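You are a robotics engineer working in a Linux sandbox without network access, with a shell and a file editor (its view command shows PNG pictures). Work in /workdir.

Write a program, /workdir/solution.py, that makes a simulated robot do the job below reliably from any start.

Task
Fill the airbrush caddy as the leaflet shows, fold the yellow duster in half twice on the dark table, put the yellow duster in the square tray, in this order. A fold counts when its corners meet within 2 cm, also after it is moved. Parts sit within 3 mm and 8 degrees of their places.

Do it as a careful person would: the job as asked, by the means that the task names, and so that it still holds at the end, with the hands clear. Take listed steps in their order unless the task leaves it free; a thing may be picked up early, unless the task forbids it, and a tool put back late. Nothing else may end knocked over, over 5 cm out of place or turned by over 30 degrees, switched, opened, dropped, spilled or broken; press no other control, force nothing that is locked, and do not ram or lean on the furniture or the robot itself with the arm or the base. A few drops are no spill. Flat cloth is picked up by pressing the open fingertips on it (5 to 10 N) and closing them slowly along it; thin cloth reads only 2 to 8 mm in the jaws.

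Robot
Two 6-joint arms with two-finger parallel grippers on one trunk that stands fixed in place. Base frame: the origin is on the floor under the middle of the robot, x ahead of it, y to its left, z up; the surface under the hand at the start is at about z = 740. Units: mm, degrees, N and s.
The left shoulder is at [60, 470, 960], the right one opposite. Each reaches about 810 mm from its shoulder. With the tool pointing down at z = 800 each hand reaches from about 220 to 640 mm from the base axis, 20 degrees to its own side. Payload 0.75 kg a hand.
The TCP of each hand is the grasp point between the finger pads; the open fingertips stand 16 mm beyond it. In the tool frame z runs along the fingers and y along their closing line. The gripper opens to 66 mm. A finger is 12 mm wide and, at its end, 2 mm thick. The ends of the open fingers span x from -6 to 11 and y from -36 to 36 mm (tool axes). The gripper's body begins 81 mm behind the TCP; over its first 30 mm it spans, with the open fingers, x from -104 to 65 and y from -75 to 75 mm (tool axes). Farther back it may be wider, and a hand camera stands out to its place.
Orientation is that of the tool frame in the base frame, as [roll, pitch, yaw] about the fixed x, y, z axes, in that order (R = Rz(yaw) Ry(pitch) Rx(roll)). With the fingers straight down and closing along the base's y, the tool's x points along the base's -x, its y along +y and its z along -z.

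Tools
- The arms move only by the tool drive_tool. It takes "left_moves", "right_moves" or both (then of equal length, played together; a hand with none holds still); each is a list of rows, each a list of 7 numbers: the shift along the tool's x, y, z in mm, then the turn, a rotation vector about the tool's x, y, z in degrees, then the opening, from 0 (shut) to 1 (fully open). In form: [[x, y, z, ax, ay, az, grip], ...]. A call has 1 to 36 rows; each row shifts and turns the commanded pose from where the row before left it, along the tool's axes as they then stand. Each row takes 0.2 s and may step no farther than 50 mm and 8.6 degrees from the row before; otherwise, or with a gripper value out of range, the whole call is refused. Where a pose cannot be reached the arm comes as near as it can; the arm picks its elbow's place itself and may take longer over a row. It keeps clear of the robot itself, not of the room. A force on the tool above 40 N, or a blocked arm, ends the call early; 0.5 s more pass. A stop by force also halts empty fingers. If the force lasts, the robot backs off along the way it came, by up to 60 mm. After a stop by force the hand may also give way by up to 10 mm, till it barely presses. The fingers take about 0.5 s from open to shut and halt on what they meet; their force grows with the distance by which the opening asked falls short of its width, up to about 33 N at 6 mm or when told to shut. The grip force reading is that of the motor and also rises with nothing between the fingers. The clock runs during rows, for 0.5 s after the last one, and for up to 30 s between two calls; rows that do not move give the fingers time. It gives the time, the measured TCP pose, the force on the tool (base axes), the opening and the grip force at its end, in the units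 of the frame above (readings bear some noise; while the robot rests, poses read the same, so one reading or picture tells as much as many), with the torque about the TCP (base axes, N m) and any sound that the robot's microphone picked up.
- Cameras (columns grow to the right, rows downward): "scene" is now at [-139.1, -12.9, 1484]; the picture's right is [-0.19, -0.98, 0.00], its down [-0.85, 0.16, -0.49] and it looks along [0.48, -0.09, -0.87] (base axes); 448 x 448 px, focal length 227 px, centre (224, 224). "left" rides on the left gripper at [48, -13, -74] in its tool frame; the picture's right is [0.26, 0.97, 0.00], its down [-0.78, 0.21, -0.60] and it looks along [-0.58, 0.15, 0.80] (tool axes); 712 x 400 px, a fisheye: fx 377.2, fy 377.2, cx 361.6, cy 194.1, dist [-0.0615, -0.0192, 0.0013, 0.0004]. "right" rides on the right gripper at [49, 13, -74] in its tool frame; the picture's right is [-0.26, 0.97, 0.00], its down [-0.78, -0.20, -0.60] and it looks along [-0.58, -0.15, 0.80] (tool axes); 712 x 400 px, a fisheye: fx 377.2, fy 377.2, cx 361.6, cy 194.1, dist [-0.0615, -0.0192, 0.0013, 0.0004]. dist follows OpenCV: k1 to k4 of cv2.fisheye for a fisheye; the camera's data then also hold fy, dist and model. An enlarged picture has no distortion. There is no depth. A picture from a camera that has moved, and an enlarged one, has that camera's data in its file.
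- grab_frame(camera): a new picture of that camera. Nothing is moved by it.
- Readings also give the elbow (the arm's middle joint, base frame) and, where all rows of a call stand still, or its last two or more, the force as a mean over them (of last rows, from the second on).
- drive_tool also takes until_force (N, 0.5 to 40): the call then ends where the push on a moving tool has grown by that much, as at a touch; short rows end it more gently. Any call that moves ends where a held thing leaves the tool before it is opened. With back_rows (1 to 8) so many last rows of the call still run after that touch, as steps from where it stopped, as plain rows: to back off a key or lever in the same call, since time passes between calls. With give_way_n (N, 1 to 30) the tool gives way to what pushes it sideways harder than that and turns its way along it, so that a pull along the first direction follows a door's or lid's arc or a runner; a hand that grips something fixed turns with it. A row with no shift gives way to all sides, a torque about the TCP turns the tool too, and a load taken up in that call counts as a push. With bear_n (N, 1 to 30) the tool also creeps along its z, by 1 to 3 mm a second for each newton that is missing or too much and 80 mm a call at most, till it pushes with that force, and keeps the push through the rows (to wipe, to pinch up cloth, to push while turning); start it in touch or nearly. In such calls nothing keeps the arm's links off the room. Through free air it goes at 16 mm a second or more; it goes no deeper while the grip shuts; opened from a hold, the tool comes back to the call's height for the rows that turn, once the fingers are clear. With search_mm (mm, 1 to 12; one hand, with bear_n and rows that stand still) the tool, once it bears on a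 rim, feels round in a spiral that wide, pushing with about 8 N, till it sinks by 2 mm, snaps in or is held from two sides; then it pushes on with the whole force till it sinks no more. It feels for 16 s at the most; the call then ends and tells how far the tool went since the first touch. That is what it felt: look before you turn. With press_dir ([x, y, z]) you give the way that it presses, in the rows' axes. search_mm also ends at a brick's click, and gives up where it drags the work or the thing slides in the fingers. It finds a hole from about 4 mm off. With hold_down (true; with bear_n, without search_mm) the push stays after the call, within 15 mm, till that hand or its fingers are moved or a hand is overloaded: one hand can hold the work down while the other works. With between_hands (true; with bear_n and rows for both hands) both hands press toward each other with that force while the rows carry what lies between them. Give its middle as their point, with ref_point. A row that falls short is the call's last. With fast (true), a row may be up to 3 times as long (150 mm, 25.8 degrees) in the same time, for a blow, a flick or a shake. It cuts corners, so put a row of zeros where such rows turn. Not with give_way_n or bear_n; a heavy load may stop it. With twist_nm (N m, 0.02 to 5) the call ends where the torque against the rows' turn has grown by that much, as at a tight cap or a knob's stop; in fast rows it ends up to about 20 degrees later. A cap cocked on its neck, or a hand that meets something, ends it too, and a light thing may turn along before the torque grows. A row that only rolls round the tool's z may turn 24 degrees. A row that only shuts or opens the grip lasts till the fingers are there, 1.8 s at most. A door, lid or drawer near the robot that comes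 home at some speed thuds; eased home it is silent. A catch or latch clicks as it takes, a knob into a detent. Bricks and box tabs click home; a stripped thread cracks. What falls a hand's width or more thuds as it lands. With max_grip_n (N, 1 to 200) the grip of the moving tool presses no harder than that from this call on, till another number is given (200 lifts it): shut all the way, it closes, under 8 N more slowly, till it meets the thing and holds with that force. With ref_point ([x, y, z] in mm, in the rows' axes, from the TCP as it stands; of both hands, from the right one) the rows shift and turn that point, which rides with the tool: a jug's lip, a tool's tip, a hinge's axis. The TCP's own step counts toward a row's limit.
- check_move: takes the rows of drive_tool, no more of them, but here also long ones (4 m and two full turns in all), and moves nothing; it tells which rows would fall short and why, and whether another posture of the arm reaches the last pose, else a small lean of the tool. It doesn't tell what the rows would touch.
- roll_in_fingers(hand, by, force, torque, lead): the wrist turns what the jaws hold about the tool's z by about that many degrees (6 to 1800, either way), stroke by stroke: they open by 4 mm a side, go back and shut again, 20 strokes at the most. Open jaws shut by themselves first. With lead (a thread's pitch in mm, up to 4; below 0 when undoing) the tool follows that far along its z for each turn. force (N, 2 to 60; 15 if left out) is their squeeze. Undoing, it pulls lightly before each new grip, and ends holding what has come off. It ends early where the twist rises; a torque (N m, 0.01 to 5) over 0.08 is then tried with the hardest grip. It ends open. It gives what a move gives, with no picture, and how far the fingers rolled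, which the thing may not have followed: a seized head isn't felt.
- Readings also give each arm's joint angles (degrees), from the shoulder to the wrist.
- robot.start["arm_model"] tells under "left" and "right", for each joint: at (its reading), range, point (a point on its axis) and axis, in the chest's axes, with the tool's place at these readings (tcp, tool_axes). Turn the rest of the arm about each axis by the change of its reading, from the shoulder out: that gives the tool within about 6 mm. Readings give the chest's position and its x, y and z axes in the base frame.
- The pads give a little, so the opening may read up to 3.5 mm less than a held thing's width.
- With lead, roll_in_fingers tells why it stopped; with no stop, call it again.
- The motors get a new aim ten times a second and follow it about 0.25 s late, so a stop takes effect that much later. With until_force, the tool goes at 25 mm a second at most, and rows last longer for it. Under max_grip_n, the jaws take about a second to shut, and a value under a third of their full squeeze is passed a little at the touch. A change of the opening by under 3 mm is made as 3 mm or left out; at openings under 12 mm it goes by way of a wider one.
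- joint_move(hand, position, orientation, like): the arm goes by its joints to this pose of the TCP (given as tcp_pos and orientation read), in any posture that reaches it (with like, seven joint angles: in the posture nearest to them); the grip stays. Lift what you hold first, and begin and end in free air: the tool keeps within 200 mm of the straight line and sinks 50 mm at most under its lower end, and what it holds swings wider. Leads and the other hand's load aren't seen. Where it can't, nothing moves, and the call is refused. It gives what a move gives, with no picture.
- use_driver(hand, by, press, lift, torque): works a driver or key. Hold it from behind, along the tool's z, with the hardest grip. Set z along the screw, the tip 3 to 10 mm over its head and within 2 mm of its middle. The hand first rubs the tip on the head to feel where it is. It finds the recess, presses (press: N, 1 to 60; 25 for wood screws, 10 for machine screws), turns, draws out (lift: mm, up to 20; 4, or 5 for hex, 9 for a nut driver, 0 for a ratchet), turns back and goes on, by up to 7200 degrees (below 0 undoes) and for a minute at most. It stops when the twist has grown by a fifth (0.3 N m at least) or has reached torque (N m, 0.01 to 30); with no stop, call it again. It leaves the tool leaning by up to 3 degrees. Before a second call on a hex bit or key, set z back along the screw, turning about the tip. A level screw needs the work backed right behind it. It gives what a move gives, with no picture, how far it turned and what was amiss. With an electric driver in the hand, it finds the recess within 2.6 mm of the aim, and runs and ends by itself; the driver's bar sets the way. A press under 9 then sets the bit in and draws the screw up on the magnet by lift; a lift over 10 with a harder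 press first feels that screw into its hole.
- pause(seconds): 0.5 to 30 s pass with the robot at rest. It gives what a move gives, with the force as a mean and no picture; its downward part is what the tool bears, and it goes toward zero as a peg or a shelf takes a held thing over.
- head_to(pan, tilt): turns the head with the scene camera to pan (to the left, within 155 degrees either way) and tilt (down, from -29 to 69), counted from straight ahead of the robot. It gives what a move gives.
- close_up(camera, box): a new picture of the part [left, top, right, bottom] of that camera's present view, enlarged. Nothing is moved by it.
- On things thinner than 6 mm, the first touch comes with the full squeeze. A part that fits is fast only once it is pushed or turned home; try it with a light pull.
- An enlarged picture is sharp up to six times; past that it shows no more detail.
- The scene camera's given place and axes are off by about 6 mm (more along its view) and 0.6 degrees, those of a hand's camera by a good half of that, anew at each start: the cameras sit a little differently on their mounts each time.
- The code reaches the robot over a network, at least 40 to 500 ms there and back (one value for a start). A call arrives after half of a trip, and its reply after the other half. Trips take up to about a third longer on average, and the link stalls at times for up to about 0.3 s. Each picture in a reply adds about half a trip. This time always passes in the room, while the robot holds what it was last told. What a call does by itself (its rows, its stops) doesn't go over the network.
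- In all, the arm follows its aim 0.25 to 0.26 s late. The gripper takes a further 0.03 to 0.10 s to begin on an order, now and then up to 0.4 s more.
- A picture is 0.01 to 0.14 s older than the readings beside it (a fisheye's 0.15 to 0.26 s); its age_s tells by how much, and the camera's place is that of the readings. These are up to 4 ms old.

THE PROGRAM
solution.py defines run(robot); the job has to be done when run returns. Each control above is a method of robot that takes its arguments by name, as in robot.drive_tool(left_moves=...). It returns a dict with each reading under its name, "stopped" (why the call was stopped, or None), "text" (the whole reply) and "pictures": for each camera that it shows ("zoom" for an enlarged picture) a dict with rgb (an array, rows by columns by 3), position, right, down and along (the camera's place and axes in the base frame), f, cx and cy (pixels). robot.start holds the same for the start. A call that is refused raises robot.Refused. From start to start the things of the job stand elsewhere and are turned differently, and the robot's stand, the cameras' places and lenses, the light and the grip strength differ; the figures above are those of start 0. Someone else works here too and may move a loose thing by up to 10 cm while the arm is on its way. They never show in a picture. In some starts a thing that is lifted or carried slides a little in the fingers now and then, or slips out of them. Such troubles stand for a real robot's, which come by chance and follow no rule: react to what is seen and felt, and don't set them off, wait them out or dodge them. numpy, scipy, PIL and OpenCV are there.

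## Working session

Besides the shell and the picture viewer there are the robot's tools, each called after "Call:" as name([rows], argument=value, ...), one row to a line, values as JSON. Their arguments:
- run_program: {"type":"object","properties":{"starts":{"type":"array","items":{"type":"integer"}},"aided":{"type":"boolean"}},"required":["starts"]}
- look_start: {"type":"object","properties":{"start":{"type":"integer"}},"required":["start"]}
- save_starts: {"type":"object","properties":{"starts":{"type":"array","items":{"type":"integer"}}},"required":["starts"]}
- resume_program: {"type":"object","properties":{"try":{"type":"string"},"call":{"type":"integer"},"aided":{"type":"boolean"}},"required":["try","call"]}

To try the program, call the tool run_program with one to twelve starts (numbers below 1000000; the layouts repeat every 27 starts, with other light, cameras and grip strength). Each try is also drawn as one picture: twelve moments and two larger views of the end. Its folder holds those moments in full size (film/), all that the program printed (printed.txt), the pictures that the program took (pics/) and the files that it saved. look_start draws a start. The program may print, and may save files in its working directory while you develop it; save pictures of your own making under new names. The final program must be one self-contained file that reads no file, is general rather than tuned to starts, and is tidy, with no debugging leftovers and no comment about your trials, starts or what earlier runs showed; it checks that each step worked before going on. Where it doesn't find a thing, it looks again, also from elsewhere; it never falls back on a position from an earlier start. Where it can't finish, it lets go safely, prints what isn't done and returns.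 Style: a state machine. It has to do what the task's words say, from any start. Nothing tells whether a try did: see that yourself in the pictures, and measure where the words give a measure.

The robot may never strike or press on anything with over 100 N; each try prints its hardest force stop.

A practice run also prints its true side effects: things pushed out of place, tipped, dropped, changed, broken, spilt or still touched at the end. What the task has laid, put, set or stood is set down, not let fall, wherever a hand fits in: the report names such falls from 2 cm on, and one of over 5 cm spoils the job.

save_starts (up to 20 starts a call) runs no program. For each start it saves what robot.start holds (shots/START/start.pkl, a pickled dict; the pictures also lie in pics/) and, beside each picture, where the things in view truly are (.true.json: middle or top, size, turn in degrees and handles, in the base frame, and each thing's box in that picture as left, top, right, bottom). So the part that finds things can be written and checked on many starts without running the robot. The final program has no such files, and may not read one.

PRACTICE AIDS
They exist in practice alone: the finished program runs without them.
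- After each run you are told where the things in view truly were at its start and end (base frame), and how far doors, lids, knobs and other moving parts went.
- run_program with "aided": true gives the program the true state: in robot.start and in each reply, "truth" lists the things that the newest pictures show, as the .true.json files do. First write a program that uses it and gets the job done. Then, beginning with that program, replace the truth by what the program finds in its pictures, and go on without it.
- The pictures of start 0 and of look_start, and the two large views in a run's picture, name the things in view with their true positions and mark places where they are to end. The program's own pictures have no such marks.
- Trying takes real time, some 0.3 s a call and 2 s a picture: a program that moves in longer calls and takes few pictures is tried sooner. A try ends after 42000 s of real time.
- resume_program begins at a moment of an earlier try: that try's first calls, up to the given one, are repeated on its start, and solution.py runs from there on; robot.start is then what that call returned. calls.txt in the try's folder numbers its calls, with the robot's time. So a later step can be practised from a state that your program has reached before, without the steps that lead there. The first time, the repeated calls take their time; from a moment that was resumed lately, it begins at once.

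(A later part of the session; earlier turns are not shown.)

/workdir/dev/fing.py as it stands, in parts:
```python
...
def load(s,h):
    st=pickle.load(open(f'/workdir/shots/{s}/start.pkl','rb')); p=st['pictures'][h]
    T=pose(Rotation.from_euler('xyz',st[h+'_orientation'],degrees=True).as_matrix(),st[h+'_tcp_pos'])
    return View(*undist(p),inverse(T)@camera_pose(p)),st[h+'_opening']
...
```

```bash
cd /workdir; sed -n 268,320p src/35_scene.py; sed -n 1,30p src/50_plan.py; cat dev/ov.py; ls runs/014_start12/ov; cat shots/12/pics/*scene*.true.json 2>/dev/null | head -c 3000; ls shots/12 shots/12/pics
```

```text
class Cloth:
    """The duster's outline and corners as a view shows them, taken to lie at one height."""

    def __init__(self, view, height=TABLE_Z + 1):
        rim, self.area = yellow_outline(view, (150, -800), (850, 700), height)
        if self.area < 6000:
            raise Trouble('the duster is not seen')
        self.whole = view.covers(view.project(rim), 6).all()
        self.middle = rim.mean(0)
        self.outline = rim + unit(rim - self.middle) * 0.5
        self.heading = (cv2.minAreaRect(np.float32(rim[:, :2]))[2] + 45) % 90 - 45
        # Near right, far right, far left, near left.
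        self.corners = np.array([self.outline[np.argmax(self.outline @ towards(self.heading + diagonal))]
                                 for diagonal in (-135, -45, 45, 135)])

    def edge_near(self, point, outward):
        """Where a line through a point leaves the duster."""
        offsets = self.outline - point
        along = offsets @ outward
        return point + outward * along[norm(offsets - np.outer(along, outward)) < 5].max(initial=-99)

    def landmark(self):
        smooth = sum(np.roll(self.outline, k, 0) for k in range(-2, 3))[::4] / 5
        return Thing('duster', Flat(smooth - self.middle), pose(position=self.middle), spread([1.5, 1.5, 1], 0.3))


def find_tray(view):
    """The tray, as a light square on dark ground."""
    low, step, half = np.array([150, -800]), 4.0, 42
    flat, covered = view.from_above(low, (850, 700), TABLE_Z + 12, step)
    image = tones(flat) - view.balance
    light = np.clip(image[..., 0] - 2 * abs(image[..., 2] - 0.12) + 0.25, 0, 0.4) / 0.4
    cells = np.dstack(np.meshgrid(*[np.arange(-half, half + 1) * step] * 2, [0], indexing='ij'))
    best = (-1, None)
    for heading in range(-45, 45, 5):
        out = abs(cells @ turn(Z * heading)).max(-1)
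        inside, border = np.float32(out < 92), np.float32((out > 108) & (out < 120))
        score = (cv2.filter2D(np.float32(light * covered), -1, inside / inside.sum())
                 - cv2.filter2D(np.float32(np.where(covered, light, 0.7)), -1, border / border.sum()))
        cell = np.unravel_index(score.argmax(), score.shape)
        if score[cell] > best[0]:
            best = (score[cell], pose(turn(Z * heading), (*(low + np.array(cell) * step), TABLE_Z)))
    note('tray match', best[0], best[1][:3, 3])  # dev
    if best[0] < 0.5:
        raise Trouble('the tray is not seen')
    tray = Thing('tray', TRAY, best[1])
    found = search(tray, view, spread([4, 4, 0.3], [0.1, 0.1, 2]))
    return tray.at(found.T) if found.found > 0.5 else tray


# ---------------------------------------------------------------- planning

class World:
    """What is known of the table and the things on it."""

    def __init__(self, caddy):
        self.parts, self.duster, self.tray = {}, None, None
        self.set_caddy(caddy)

    def set_caddy(self, caddy):
        self.caddy = Thing('caddy', CADDY, caddy, spread(0.15, 0.08))
        self.board = Thing('board', BOARD, caddy @ BOARD_FROM_CADDY)
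        self.table = Thing('table', Block((-2000, -2000, 0), (2000, 2000, TABLE_Z)), np.eye(4))
        # The hands stay off the wall behind the caddy, the leaflet stand beside it and the robot's own base.
        self.walls = [Thing('wall', Block((175, -2000, -10), (900, 2000, 900)), caddy),
                      Thing('leaflet', Block((14, -560, -10), (200, -155, 225)), caddy),
                      Thing('robot', Block((-500, -2000, 0), (160, 2000, 840)), np.eye(4))]

    @property
    def floors(self):
        """What things may stand on."""
        return [self.table, self.board, self.caddy] + ([self.tray] if self.tray else [])

    def place(self, name):
        """The pose of a part when it is in the caddy."""
        if name == 'airbrush':
            return self.caddy.T @ Caddy.GROOVE
        return self.caddy.T @ pose(position=(*KIT[name][2], Caddy.FLOOR))
import sys,glob,cv2,numpy as np
# usage: ov.py size run:pattern ...
size=int(sys.argv[1]); ims=[]
for a in sys.argv[2:]:
    r,pats=a.split(':')
    for p in pats.split(','):
        for f in sorted(glob.glob(f'/workdir/runs/{r}/ov/{p}*.jpg')): ims.append(cv2.resize(cv2.imread(f),(size,size),interpolation=cv2.INTER_AREA))
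cols=min(len(ims),2000//size); ims+=[ims[0]*0]*(-len(ims)%cols)
cv2.imwrite('/workdir/dev/a.png',np.vstack([np.hstack(ims[i:i+cols]) for i in range(0,len(ims),cols)]))
323_101.jpg
323_102.jpg
335_103.jpg
336_104.jpg
337_105.jpg
339_106.jpg
341_107.jpg
342_108.jpg
343_109.jpg
345_110.jpg
346_111.jpg
347_112.jpg
359_113.jpg
366_114.jpg
367_115.jpg
369_116.jpg
371_117.jpg
372_118.jpg
374_119.jpg
375_120.jpg
386_121.jpg
392_122.jpg
393_123.jpg
395_124.jpg
397_125.jpg
399_126.jpg
401_127.jpg
402_128.jpg
413_129.jpg
{"time_s": 0.0, "things": [{"name": "airbrush", "centre": [317.0, 280.0, 756.0], "size": [150.0, 38.0, 13.0], "yaw": -90.0, "tilt": 0, "foot_top_z": [750.0, 763.0], "box": [151, 230, 182, 240]}, {"name": "red paint bottle", "centre": [391.0, 379.0, 781.0], "size": [24.0, 24.0, 62.0], "yaw": 141.0, "tilt": 0, "foot_top_z": [750.0, 812.0], "box": [144, 216, 152, 226]}, {"name": "yellow paint bottle", "centre": [347.0, 387.0, 781.0], "size": [24.0, 24.0, 62.0], "yaw": -83.0, "tilt": 0, "foot_top_z": [750.0, 812.0], "box": [140, 224, 148, 233]}, {"name": "blue paint bottle", "centre": [443.0, 371.0, 781.0], "size": [24.0, 24.0, 62.0], "yaw": -36.0, "tilt": 0, "foot_top_z": [750.0, 812.0], "box": [148, 208, 156, 218]}, {"name": "green paint bottle", "centre": [380.0, 314.0, 781.0], "size": [24.0, 24.0, 62.0], "yaw": -179.0, "tilt": 0, "foot_top_z": [750.0, 812.0], "box": [157, 218, 164, 227]}, {"name": "cleaner bottle", "centre": [317.0, 162.0, 784.0], "size": [30.0, 30.0, 68.0], "yaw": -107.0, "tilt": 0, "foot_top_z": [750.0, 818.0], "box": [186, 228, 193, 239]}, {"name": "large colour cup", "centre": [392.0, 258.0, 765.0], "size": [26.0, 26.0, 30.0], "yaw": 36.0, "tilt": 0, "foot_top_z": [750.0, 780.0], "box": [169, 219, 176, 226]}, {"name": "small colour cup", "centre":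 [474.0, 15.0, 754.0], "size": [17.0, 17.0, 27.0], "yaw": -45.0, "tilt": 0, "foot_top_z": [741.0, 768.0]}, {"name": "moisture trap", "centre": [485.0, 67.0, 763.0], "size": [21.0, 21.0, 45.0], "yaw": 167.0, "tilt": 0, "foot_top_z": [741.0, 786.0]}, {"name": "brass hose coupler", "centre": [261.0, 223.0, 755.0], "size": [14.0, 14.0, 30.0], "yaw": -148.0, "tilt": 0, "foot_top_z": [740.0, 770.0]}, {"name": "nozzle pot", "centre": [349.0, 429.0, 764.0], "size": [19.0, 19.0, 28.0], "yaw": -155.0, "tilt": 0, "foot_top_z": [750.0, 778.0]}, {"name": "needle oil bottle", "centre": [527.0, 453.0, 761.0], "size": [17.0, 17.0, 42.0], "yaw": -162.0, "tilt": 0, "foot_top_z": [740.0, 782.0]}, {"name": "yellow duster", "centre": [422.0, -24.0, 741.0], "corners": [[296.0, 107.0, 741.0], [292.0, -153.0, 741.0], [555.0, -160.0, 741.0], [559.0, 100.0, 741.0]], "top_z": 742.0, "own_corners": [[555.0, -160.0, 741.0], [559.0, 100.0, 741.0], [296.0, 107.0, 741.0], [292.0, -153.0, 741.0]], "lies_open": 1.0, "box": [201, 201, 255, 242]}, {"name": "dark table", "top": [500.0, 0.0, 740.0], "size": [928.0, 488.0], "yaw": -90.0}, {"name": "square tray", "top": [421.0, -295.0, 744.0], "size": [194.0, 194.0], "yaw": 90.0}, {"name": "airbrush project board", "centre": [461.0, 290.0, 745.0], "size": [300.0, 340.0, 10.0], "yaw": -90.0, "tilt": 0, "foot_top_z": [740.0, 750.0], "box": [132, 191, 199, 242]}]}shots/12:
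pics
start.pkl

shots/12/pics:
000_left.json
000_left.png
000_left.true.json
000_right.json
000_right.png
000_right.true.json
000_scene.json
000_scene.png
000_scene.true.json
```

View /workdir/dev/a.png

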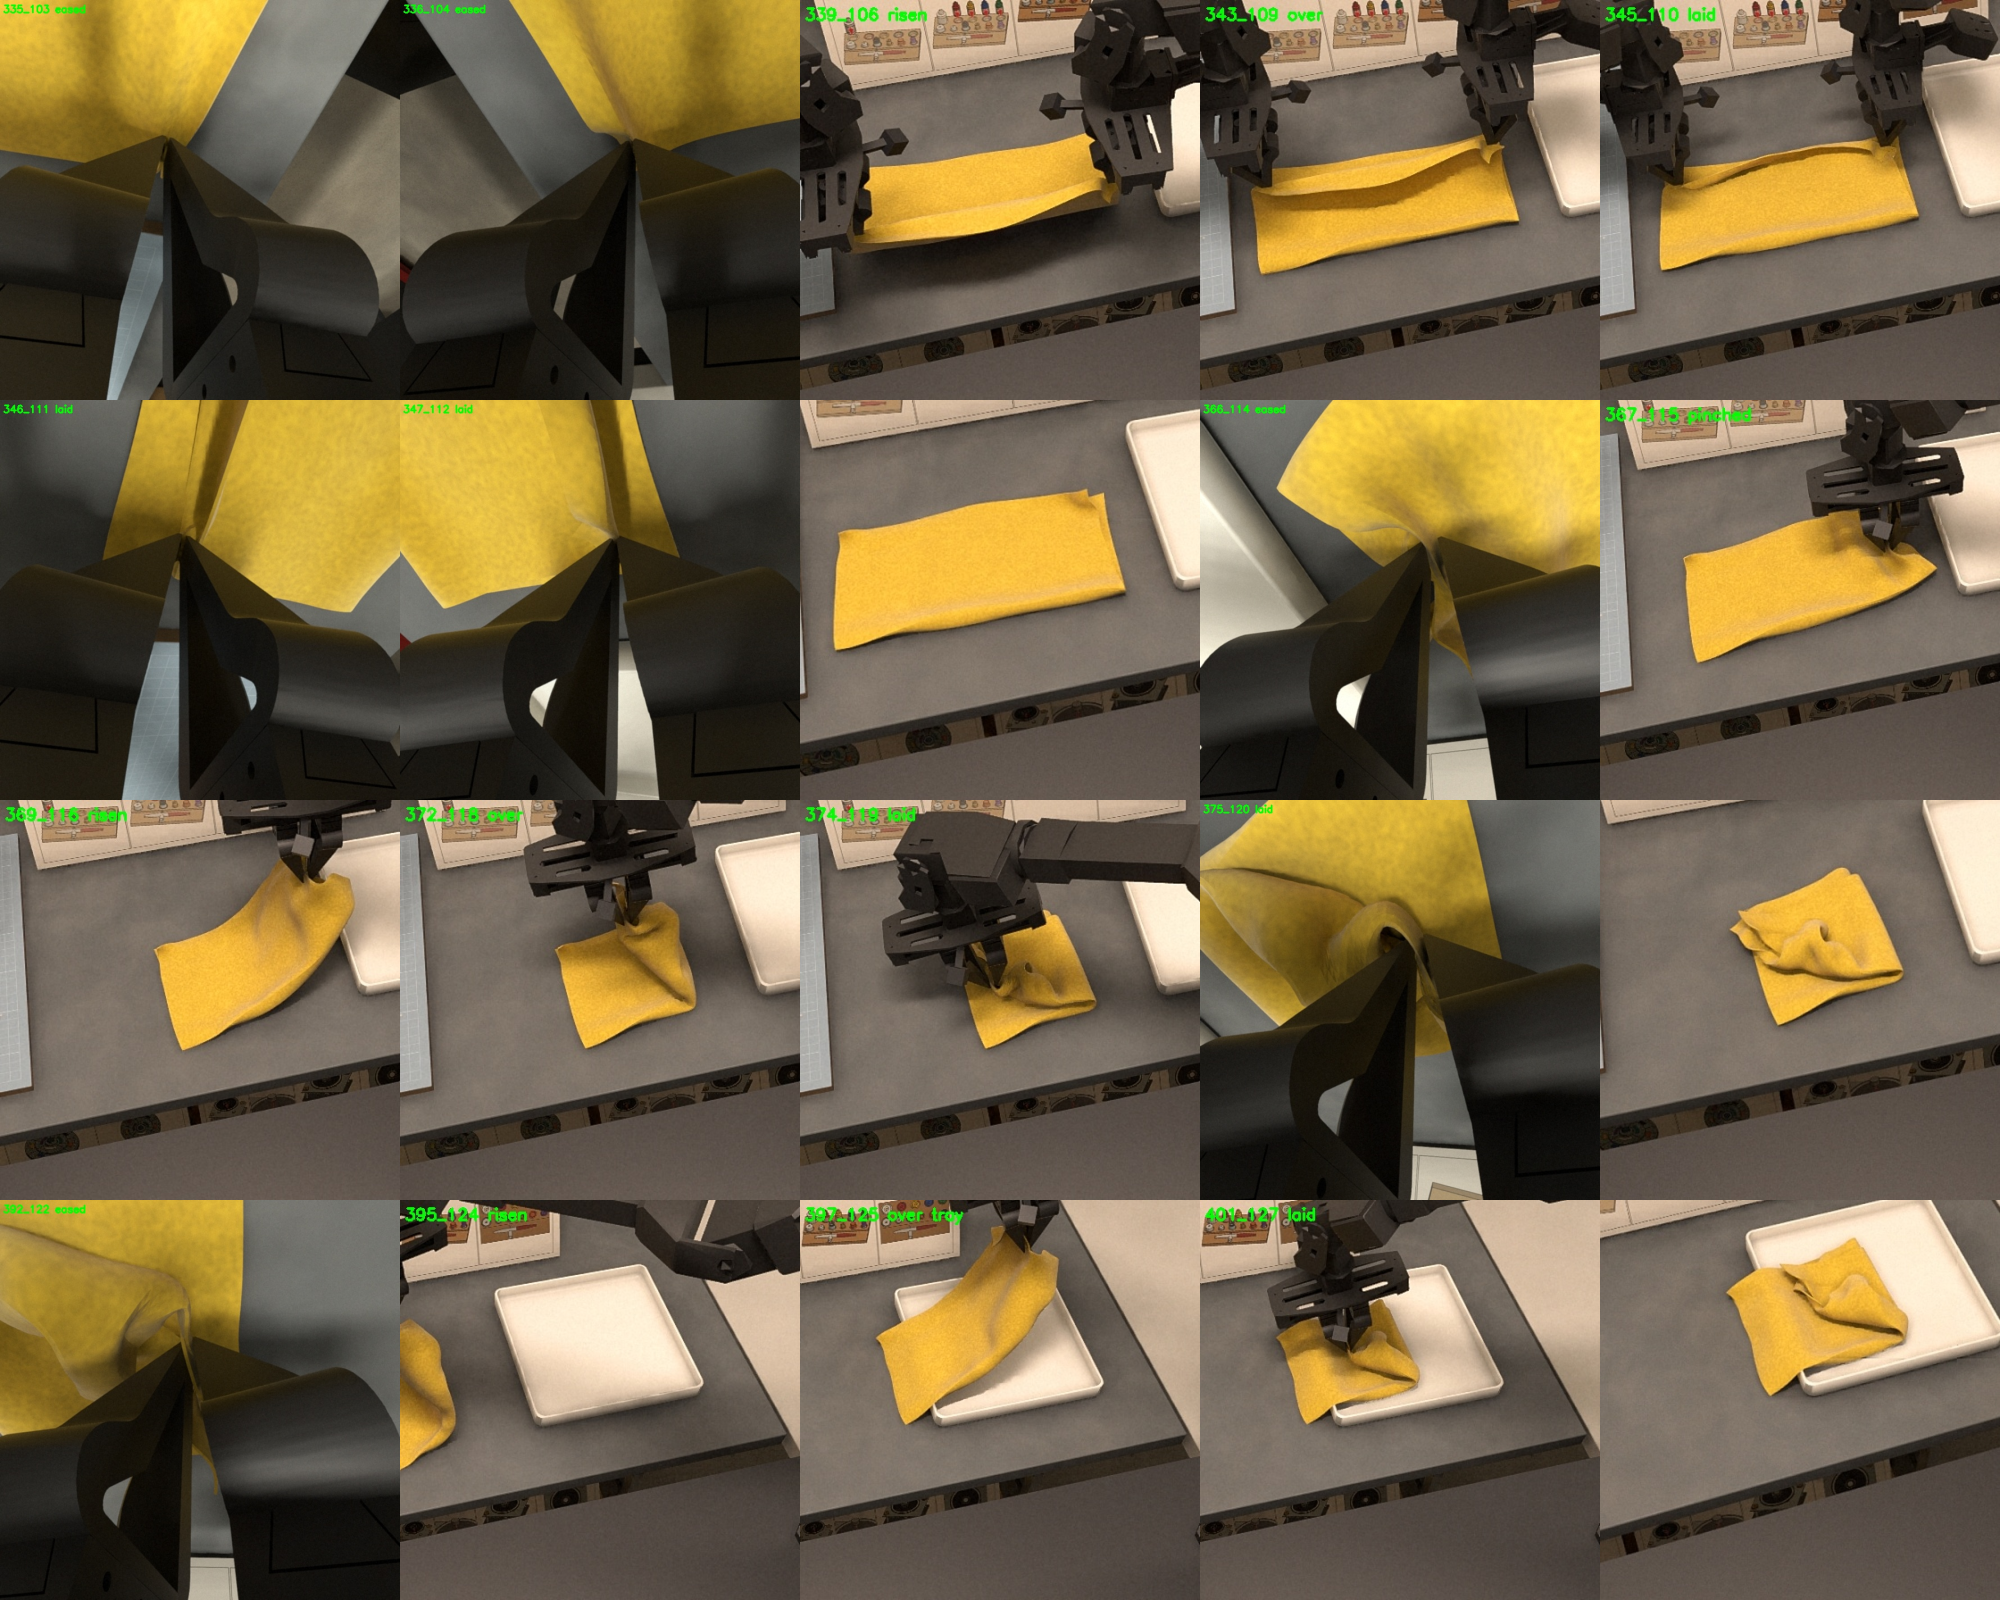

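```bash
cd /workdir; cat > dev/onduster.py <<'E'
import json,glob,numpy as np,cv2
for s in range(27):
    th={}
    for f in glob.glob(f'/workdir/shots/{s}/pics/*.true.json'):
        for t in json.load(open(f))['things']: th[t['name']]=t
    d=th.get('yellow duster'); c=np.float32(d['corners'])[:,:2]
    on=[(n.split()[0],int(cv2.pointPolygonTest(c,tuple(map(float,t['centre'][:2])),True))) for n,t in th.items() if 'centre' in t and n not in('yellow duster','airbrush project board') and 'caddy' not in n and cv2.pointPolygonTest(c,tuple(map(float,t['centre'][:2])),True)>-45]
    tb=th.get('dark table'); tr=th.get('square tray')
    e=c[1]-c[0]
    print(s,len(th),d['centre'][:2],round(np.degrees(np.arctan2(e[1],e[0]))%90),tb and (tb['top'][:2],tb['size'],tb['yaw']),tr and (tr['top'][:2],tr['yaw']),on)
E
python dev/onduster.py; sed -n '/^class Fingers/,/^class Thing/p' src/20_shapes.py; grep -n "def hand_points" -A22 src/20_shapes.py
```

```text
class Fingers:
    """Both fingers at one opening, in the tool frame."""
    TIP = 16.0
    DEPTHS = np.array([0, 58, 64, 76, 85, 97.0])
    BACK = np.array([-1, -21.5, -27, -31, -22, -22.0])
    FRONT = np.array([8.5, 20.7, 29, 32, 22, 22.0])
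    middle, reach = -Z * 33, 85

    def __init__(self, opening):
        self.half = opening / 2 + 0.5

    def section(self, depth):
        """Spans in x and in |y| at a depth behind the fingertips."""
        return (np.interp(depth, self.DEPTHS, self.BACK), np.interp(depth, self.DEPTHS, self.FRONT),
                self.half + 0.09 * depth, self.half + np.minimum(2.9 + 0.41 * depth, 27))

    def distance(self, points):
        x, y, depth = points[..., 0], abs(points[..., 1]), self.TIP - points[..., 2]
        back, front, inner, outer = self.section(np.clip(depth, 0, None))
        return np.max([back - x, x - front, inner - y, y - outer, -depth], 0)

    def points(self):
        out = []
        for depth in (0, 5, 10, 16, 23, 30, 38, 46, 55, 64, 76, 88):
            back, front, inner, outer = self.section(depth)
            for x in np.linspace(back, front, 2 + depth // 20):
                out += [(x, side * y, self.TIP - depth) for side in (1, -1) for y in (inner, outer)]
        return np.array(out)


class Fingertips:
    """The outline of the fingers' ends as the hand camera sees it."""
    middle, reach = Z * Fingers.TIP, 0

    def __init__(self, opening):
        self.fingers = Fingers(opening)

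    def edges(self, eye, step):
        (back, front, inner, outer), far = self.fingers.section(0), self.fingers.section(32)
        tip = Fingers.TIP
        return joined([line_points(np.multiply(a, (1, side, 1)), np.multiply(b, (1, side, 1)), 1) for side in (1, -1)
                       for a, b in (((back, inner, tip), (far[0], far[2], tip - 32)),
                                    ((front, outer, tip), (far[1], far[3], tip - 32)),
                                    ((back + 0.5, inner, tip), (front - 0.5, inner, tip)))])


def hand_points(side):
    """Points on the rail, the hand camera, the mount opposite it and the wrist."""
    rail = [(x, y, -81) for x in (-22, -7, 7, 22) for y in np.linspace(-76, 76, 11)]
    plate = [(x, y, -107) for x in (-36, 36) for y in np.linspace(-76, 76, 11)]
    camera = [(x, y - 15 * side, z) for x, z in ((42, -83), (48, -74), (57, -70), (63, -78), (68, -87))
              for y in (-10, 0, 10)]
    mount = [(x, y, z) for x, z in ((-37, -86), (-60, -112), (-74, -106), (-87, -100), (-100, -94), (-114, -118))
             for y in (-21, -7, 7, 21)]
    wrist = [(x, y, z) for x in (-30, 30) for y in (-30, 0, 30) for z in (-135, -170, -205)]
    return np.array(rail + plate + camera + mount + wrist, float)


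class Thing:
273:def hand_points(side):
274-    """Points on the rail, the hand camera, the mount opposite it and the wrist."""
275-    rail = [(x, y, -81) for x in (-22, -7, 7, 22) for y in np.linspace(-76, 76, 11)]
276-    plate = [(x, y, -107) for x in (-36, 36) for y in np.linspace(-76, 76, 11)]
277-    camera = [(x, y - 15 * side, z) for x, z in ((42, -83), (48, -74), (57, -70), (63, -78), (68, -87))
278-              for y in (-10, 0, 10)]
279-    mount = [(x, y, z) for x, z in ((-37, -86), (-60, -112), (-74, -106), (-87, -100), (-100, -94), (-114, -118))
280-             for y in (-21, -7, 7, 21)]
281-    wrist = [(x, y, z) for x in (-30, 30) for y in (-30, 0, 30) for z in (-135, -170, -205)]
282-    return np.array(rail + plate + camera + mount + wrist, float)
283-
284-
285-class Thing:
286-    """A shape at a pose, with the covariance of that pose."""
287-
288-    def __init__(self, name, shape, T, doubt=spread(1.5, 2)):
289-        self.name, self.shape, self.T, self.doubt = name, shape, T, doubt
290-        self.plain = True       # whether it is beyond doubt which way up it is
291-
292-    def at(self, T):
293-        return Thing(self.name, self.shape, T, self.doubt)
294-
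295-    @propertyTraceback (most recent call last):
  File "/workdir/dev/onduster.py", line 7, in <module>
    on=[(n.split()[0],int(cv2.pointPolygonTest(c,tuple(map(float,t['centre'][:2])),True))) for n,t in th.items() if 'centre' in t and n not in('yellow duster','airbrush project board') and 'caddy' not in n and cv2.pointPolygonTest(c,tuple(map(float,t['centre'][:2])),True)>-45]
                                                                                                                                                                                                                  ~~~~~~~~~~~~~~~~~~~~^^^^^^^^^^^^^^^^^^^^^^^^^^^^^^^^^^^^^^^^^^
cv2.error: OpenCV(4.12.0) /io/opencv/modules/imgproc/src/geometry.cpp:105: error: (-215:Assertion failed) total >= 0 && (depth == CV_32S || depth == CV_32F) in function 'pointPolygonTest'
```

```bash
cd /workdir; sed -i "s/c=np.float32(d\['corners'\])\[:,:2\]/c=np.float32(d['corners'])[:,:2].copy()/" dev/onduster.py; python dev/onduster.py
```

```text
0 16 [422.0, -174.0] 89 ([500.0, -150.0], [928.0, 488.0], -90.0) ([421.0, -445.0], 90.0) [('yellow', -42), ('blue', 95), ('nozzle', 45)]
1 16 [472.0, -124.0] 89 ([550.0, -100.0], [928.0, 488.0], -90.0) ([471.0, -395.0], 90.0) [('blue', 37), ('cleaner', -39), ('large', 21), ('brass', -8), ('nozzle', -41)]
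2 16 [472.0, -74.0] 89 ([550.0, -50.0], [928.0, 488.0], -90.0) ([471.0, -345.0], 90.0) [('blue', 44), ('large', 55), ('nozzle', -2)]
3 16 [472.0, -173.0] 89 ([550.0, -150.0], [928.0, 488.0], -90.0) ([471.0, -445.0], 90.0) [('red', 60), ('cleaner', -3), ('nozzle', 27)]
4 16 [422.0, -74.0] 89 ([500.0, -50.0], [928.0, 488.0], -90.0) ([421.0, -345.0], 90.0) [('red', 38), ('yellow', 46), ('blue', -15), ('small', -36), ('brass', 51)]
5 16 [522.0, -24.0] 89 ([600.0, 0.0], [928.0, 488.0], -90.0) ([521.0, -295.0], 90.0) [('small', 42), ('moisture', 109)]
6 16 [422.0, -23.0] 89 ([499.0, 0.0], [928.0, 488.0], -90.0) ([421.0, -295.0], 90.0) [('green', 13), ('large', -34), ('nozzle', 48), ('needle', 114)]
7 16 [472.0, -73.0] 89 ([550.0, -50.0], [928.0, 488.0], -90.0) ([471.0, -345.0], 90.0) [('airbrush', 20), ('large', 22)]Traceback (most recent call last):
  File "/workdir/dev/onduster.py", line 10, in <module>
    print(s,len(th),d['centre'][:2],round(np.degrees(np.arctan2(e[1],e[0]))%90),tb and (tb['top'][:2],tb['size'],tb['yaw']),tr and (tr['top'][:2],tr['yaw']),on)
                                                                                                                                    ~~^^^^^^^
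KeyError: 'top'
```

```bash
cd /workdir; sed -i "s/tb and (tb\['top'\]\[:2\],tb\['size'\],tb\['yaw'\]),tr and (tr\['top'\]\[:2\],tr\['yaw'\])/tb and tb['top'][:2]/" dev/onduster.py; python dev/onduster.py | tail -19
```

```text
8 15 [522.0, 26.0] 89 [600.0, 50.0] [('cleaner', 28), ('moisture', 37)]
9 15 [472.0, -23.0] 89 [549.0, 0.0] [('red', 84), ('blue', 30), ('small', 43)]
10 16 [522.0, -124.0] 89 [600.0, -100.0] [('cleaner', -41), ('small', 15), ('brass', 38), ('nozzle', -22)]
11 15 [522.0, -23.0] 89 [599.0, 0.0] [('large', -33), ('needle', 24)]
12 16 [422.0, -24.0] 89 [500.0, 0.0] [('small', 83), ('moisture', 34)]
13 16 [472.0, -24.0] 89 [550.0, 0.0] [('red', 49), ('blue', 56), ('small', 27), ('nozzle', -20)]
14 16 [422.0, -23.0] 89 [499.0, 0.0] [('airbrush', -34), ('blue', 98), ('small', 47), ('moisture', 38)]
15 16 [472.0, -174.0] 89 [550.0, -150.0] [('green', 24), ('nozzle', 23), ('needle', 32)]
16 16 [476.0, -143.0] 90 [550.0, -100.0] [('green', -24), ('cleaner', 24), ('moisture', 71)]
17 16 [522.0, 27.0] 89 [599.0, 50.0] [('blue', 64), ('green', 7), ('brass', -21)]
18 16 [422.0, 27.0] 89 [499.0, 50.0] [('red', 77), ('small', -40), ('nozzle', 14)]
19 16 [522.0, -123.0] 89 [600.0, -100.0] [('moisture', 72), ('nozzle', 26)]
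20 16 [422.0, -23.0] 89 [499.0, 0.0] [('airbrush', -21), ('cleaner', 104), ('small', 45), ('nozzle', -7)]
21 16 [422.0, -124.0] 89 [500.0, -100.0] [('red', -41), ('large', 52)]
22 16 [422.0, -124.0] 89 [500.0, -100.0] [('yellow', 64), ('blue', 45), ('large', 35), ('moisture', 0)]
23 16 [422.0, -124.0] 89 [500.0, -100.0] [('red', 19), ('large', 0)]
24 16 [422.0, -124.0] 89 [500.0, -100.0] [('blue', 40), ('large', 81), ('nozzle', 31)]
25 16 [472.0, -73.0] 89 [550.0, -50.0] [('yellow', 69), ('large', 33)]
26 15 [534.0, -97.0] 89 [600.0, -50.0] [('red', 17)]
```

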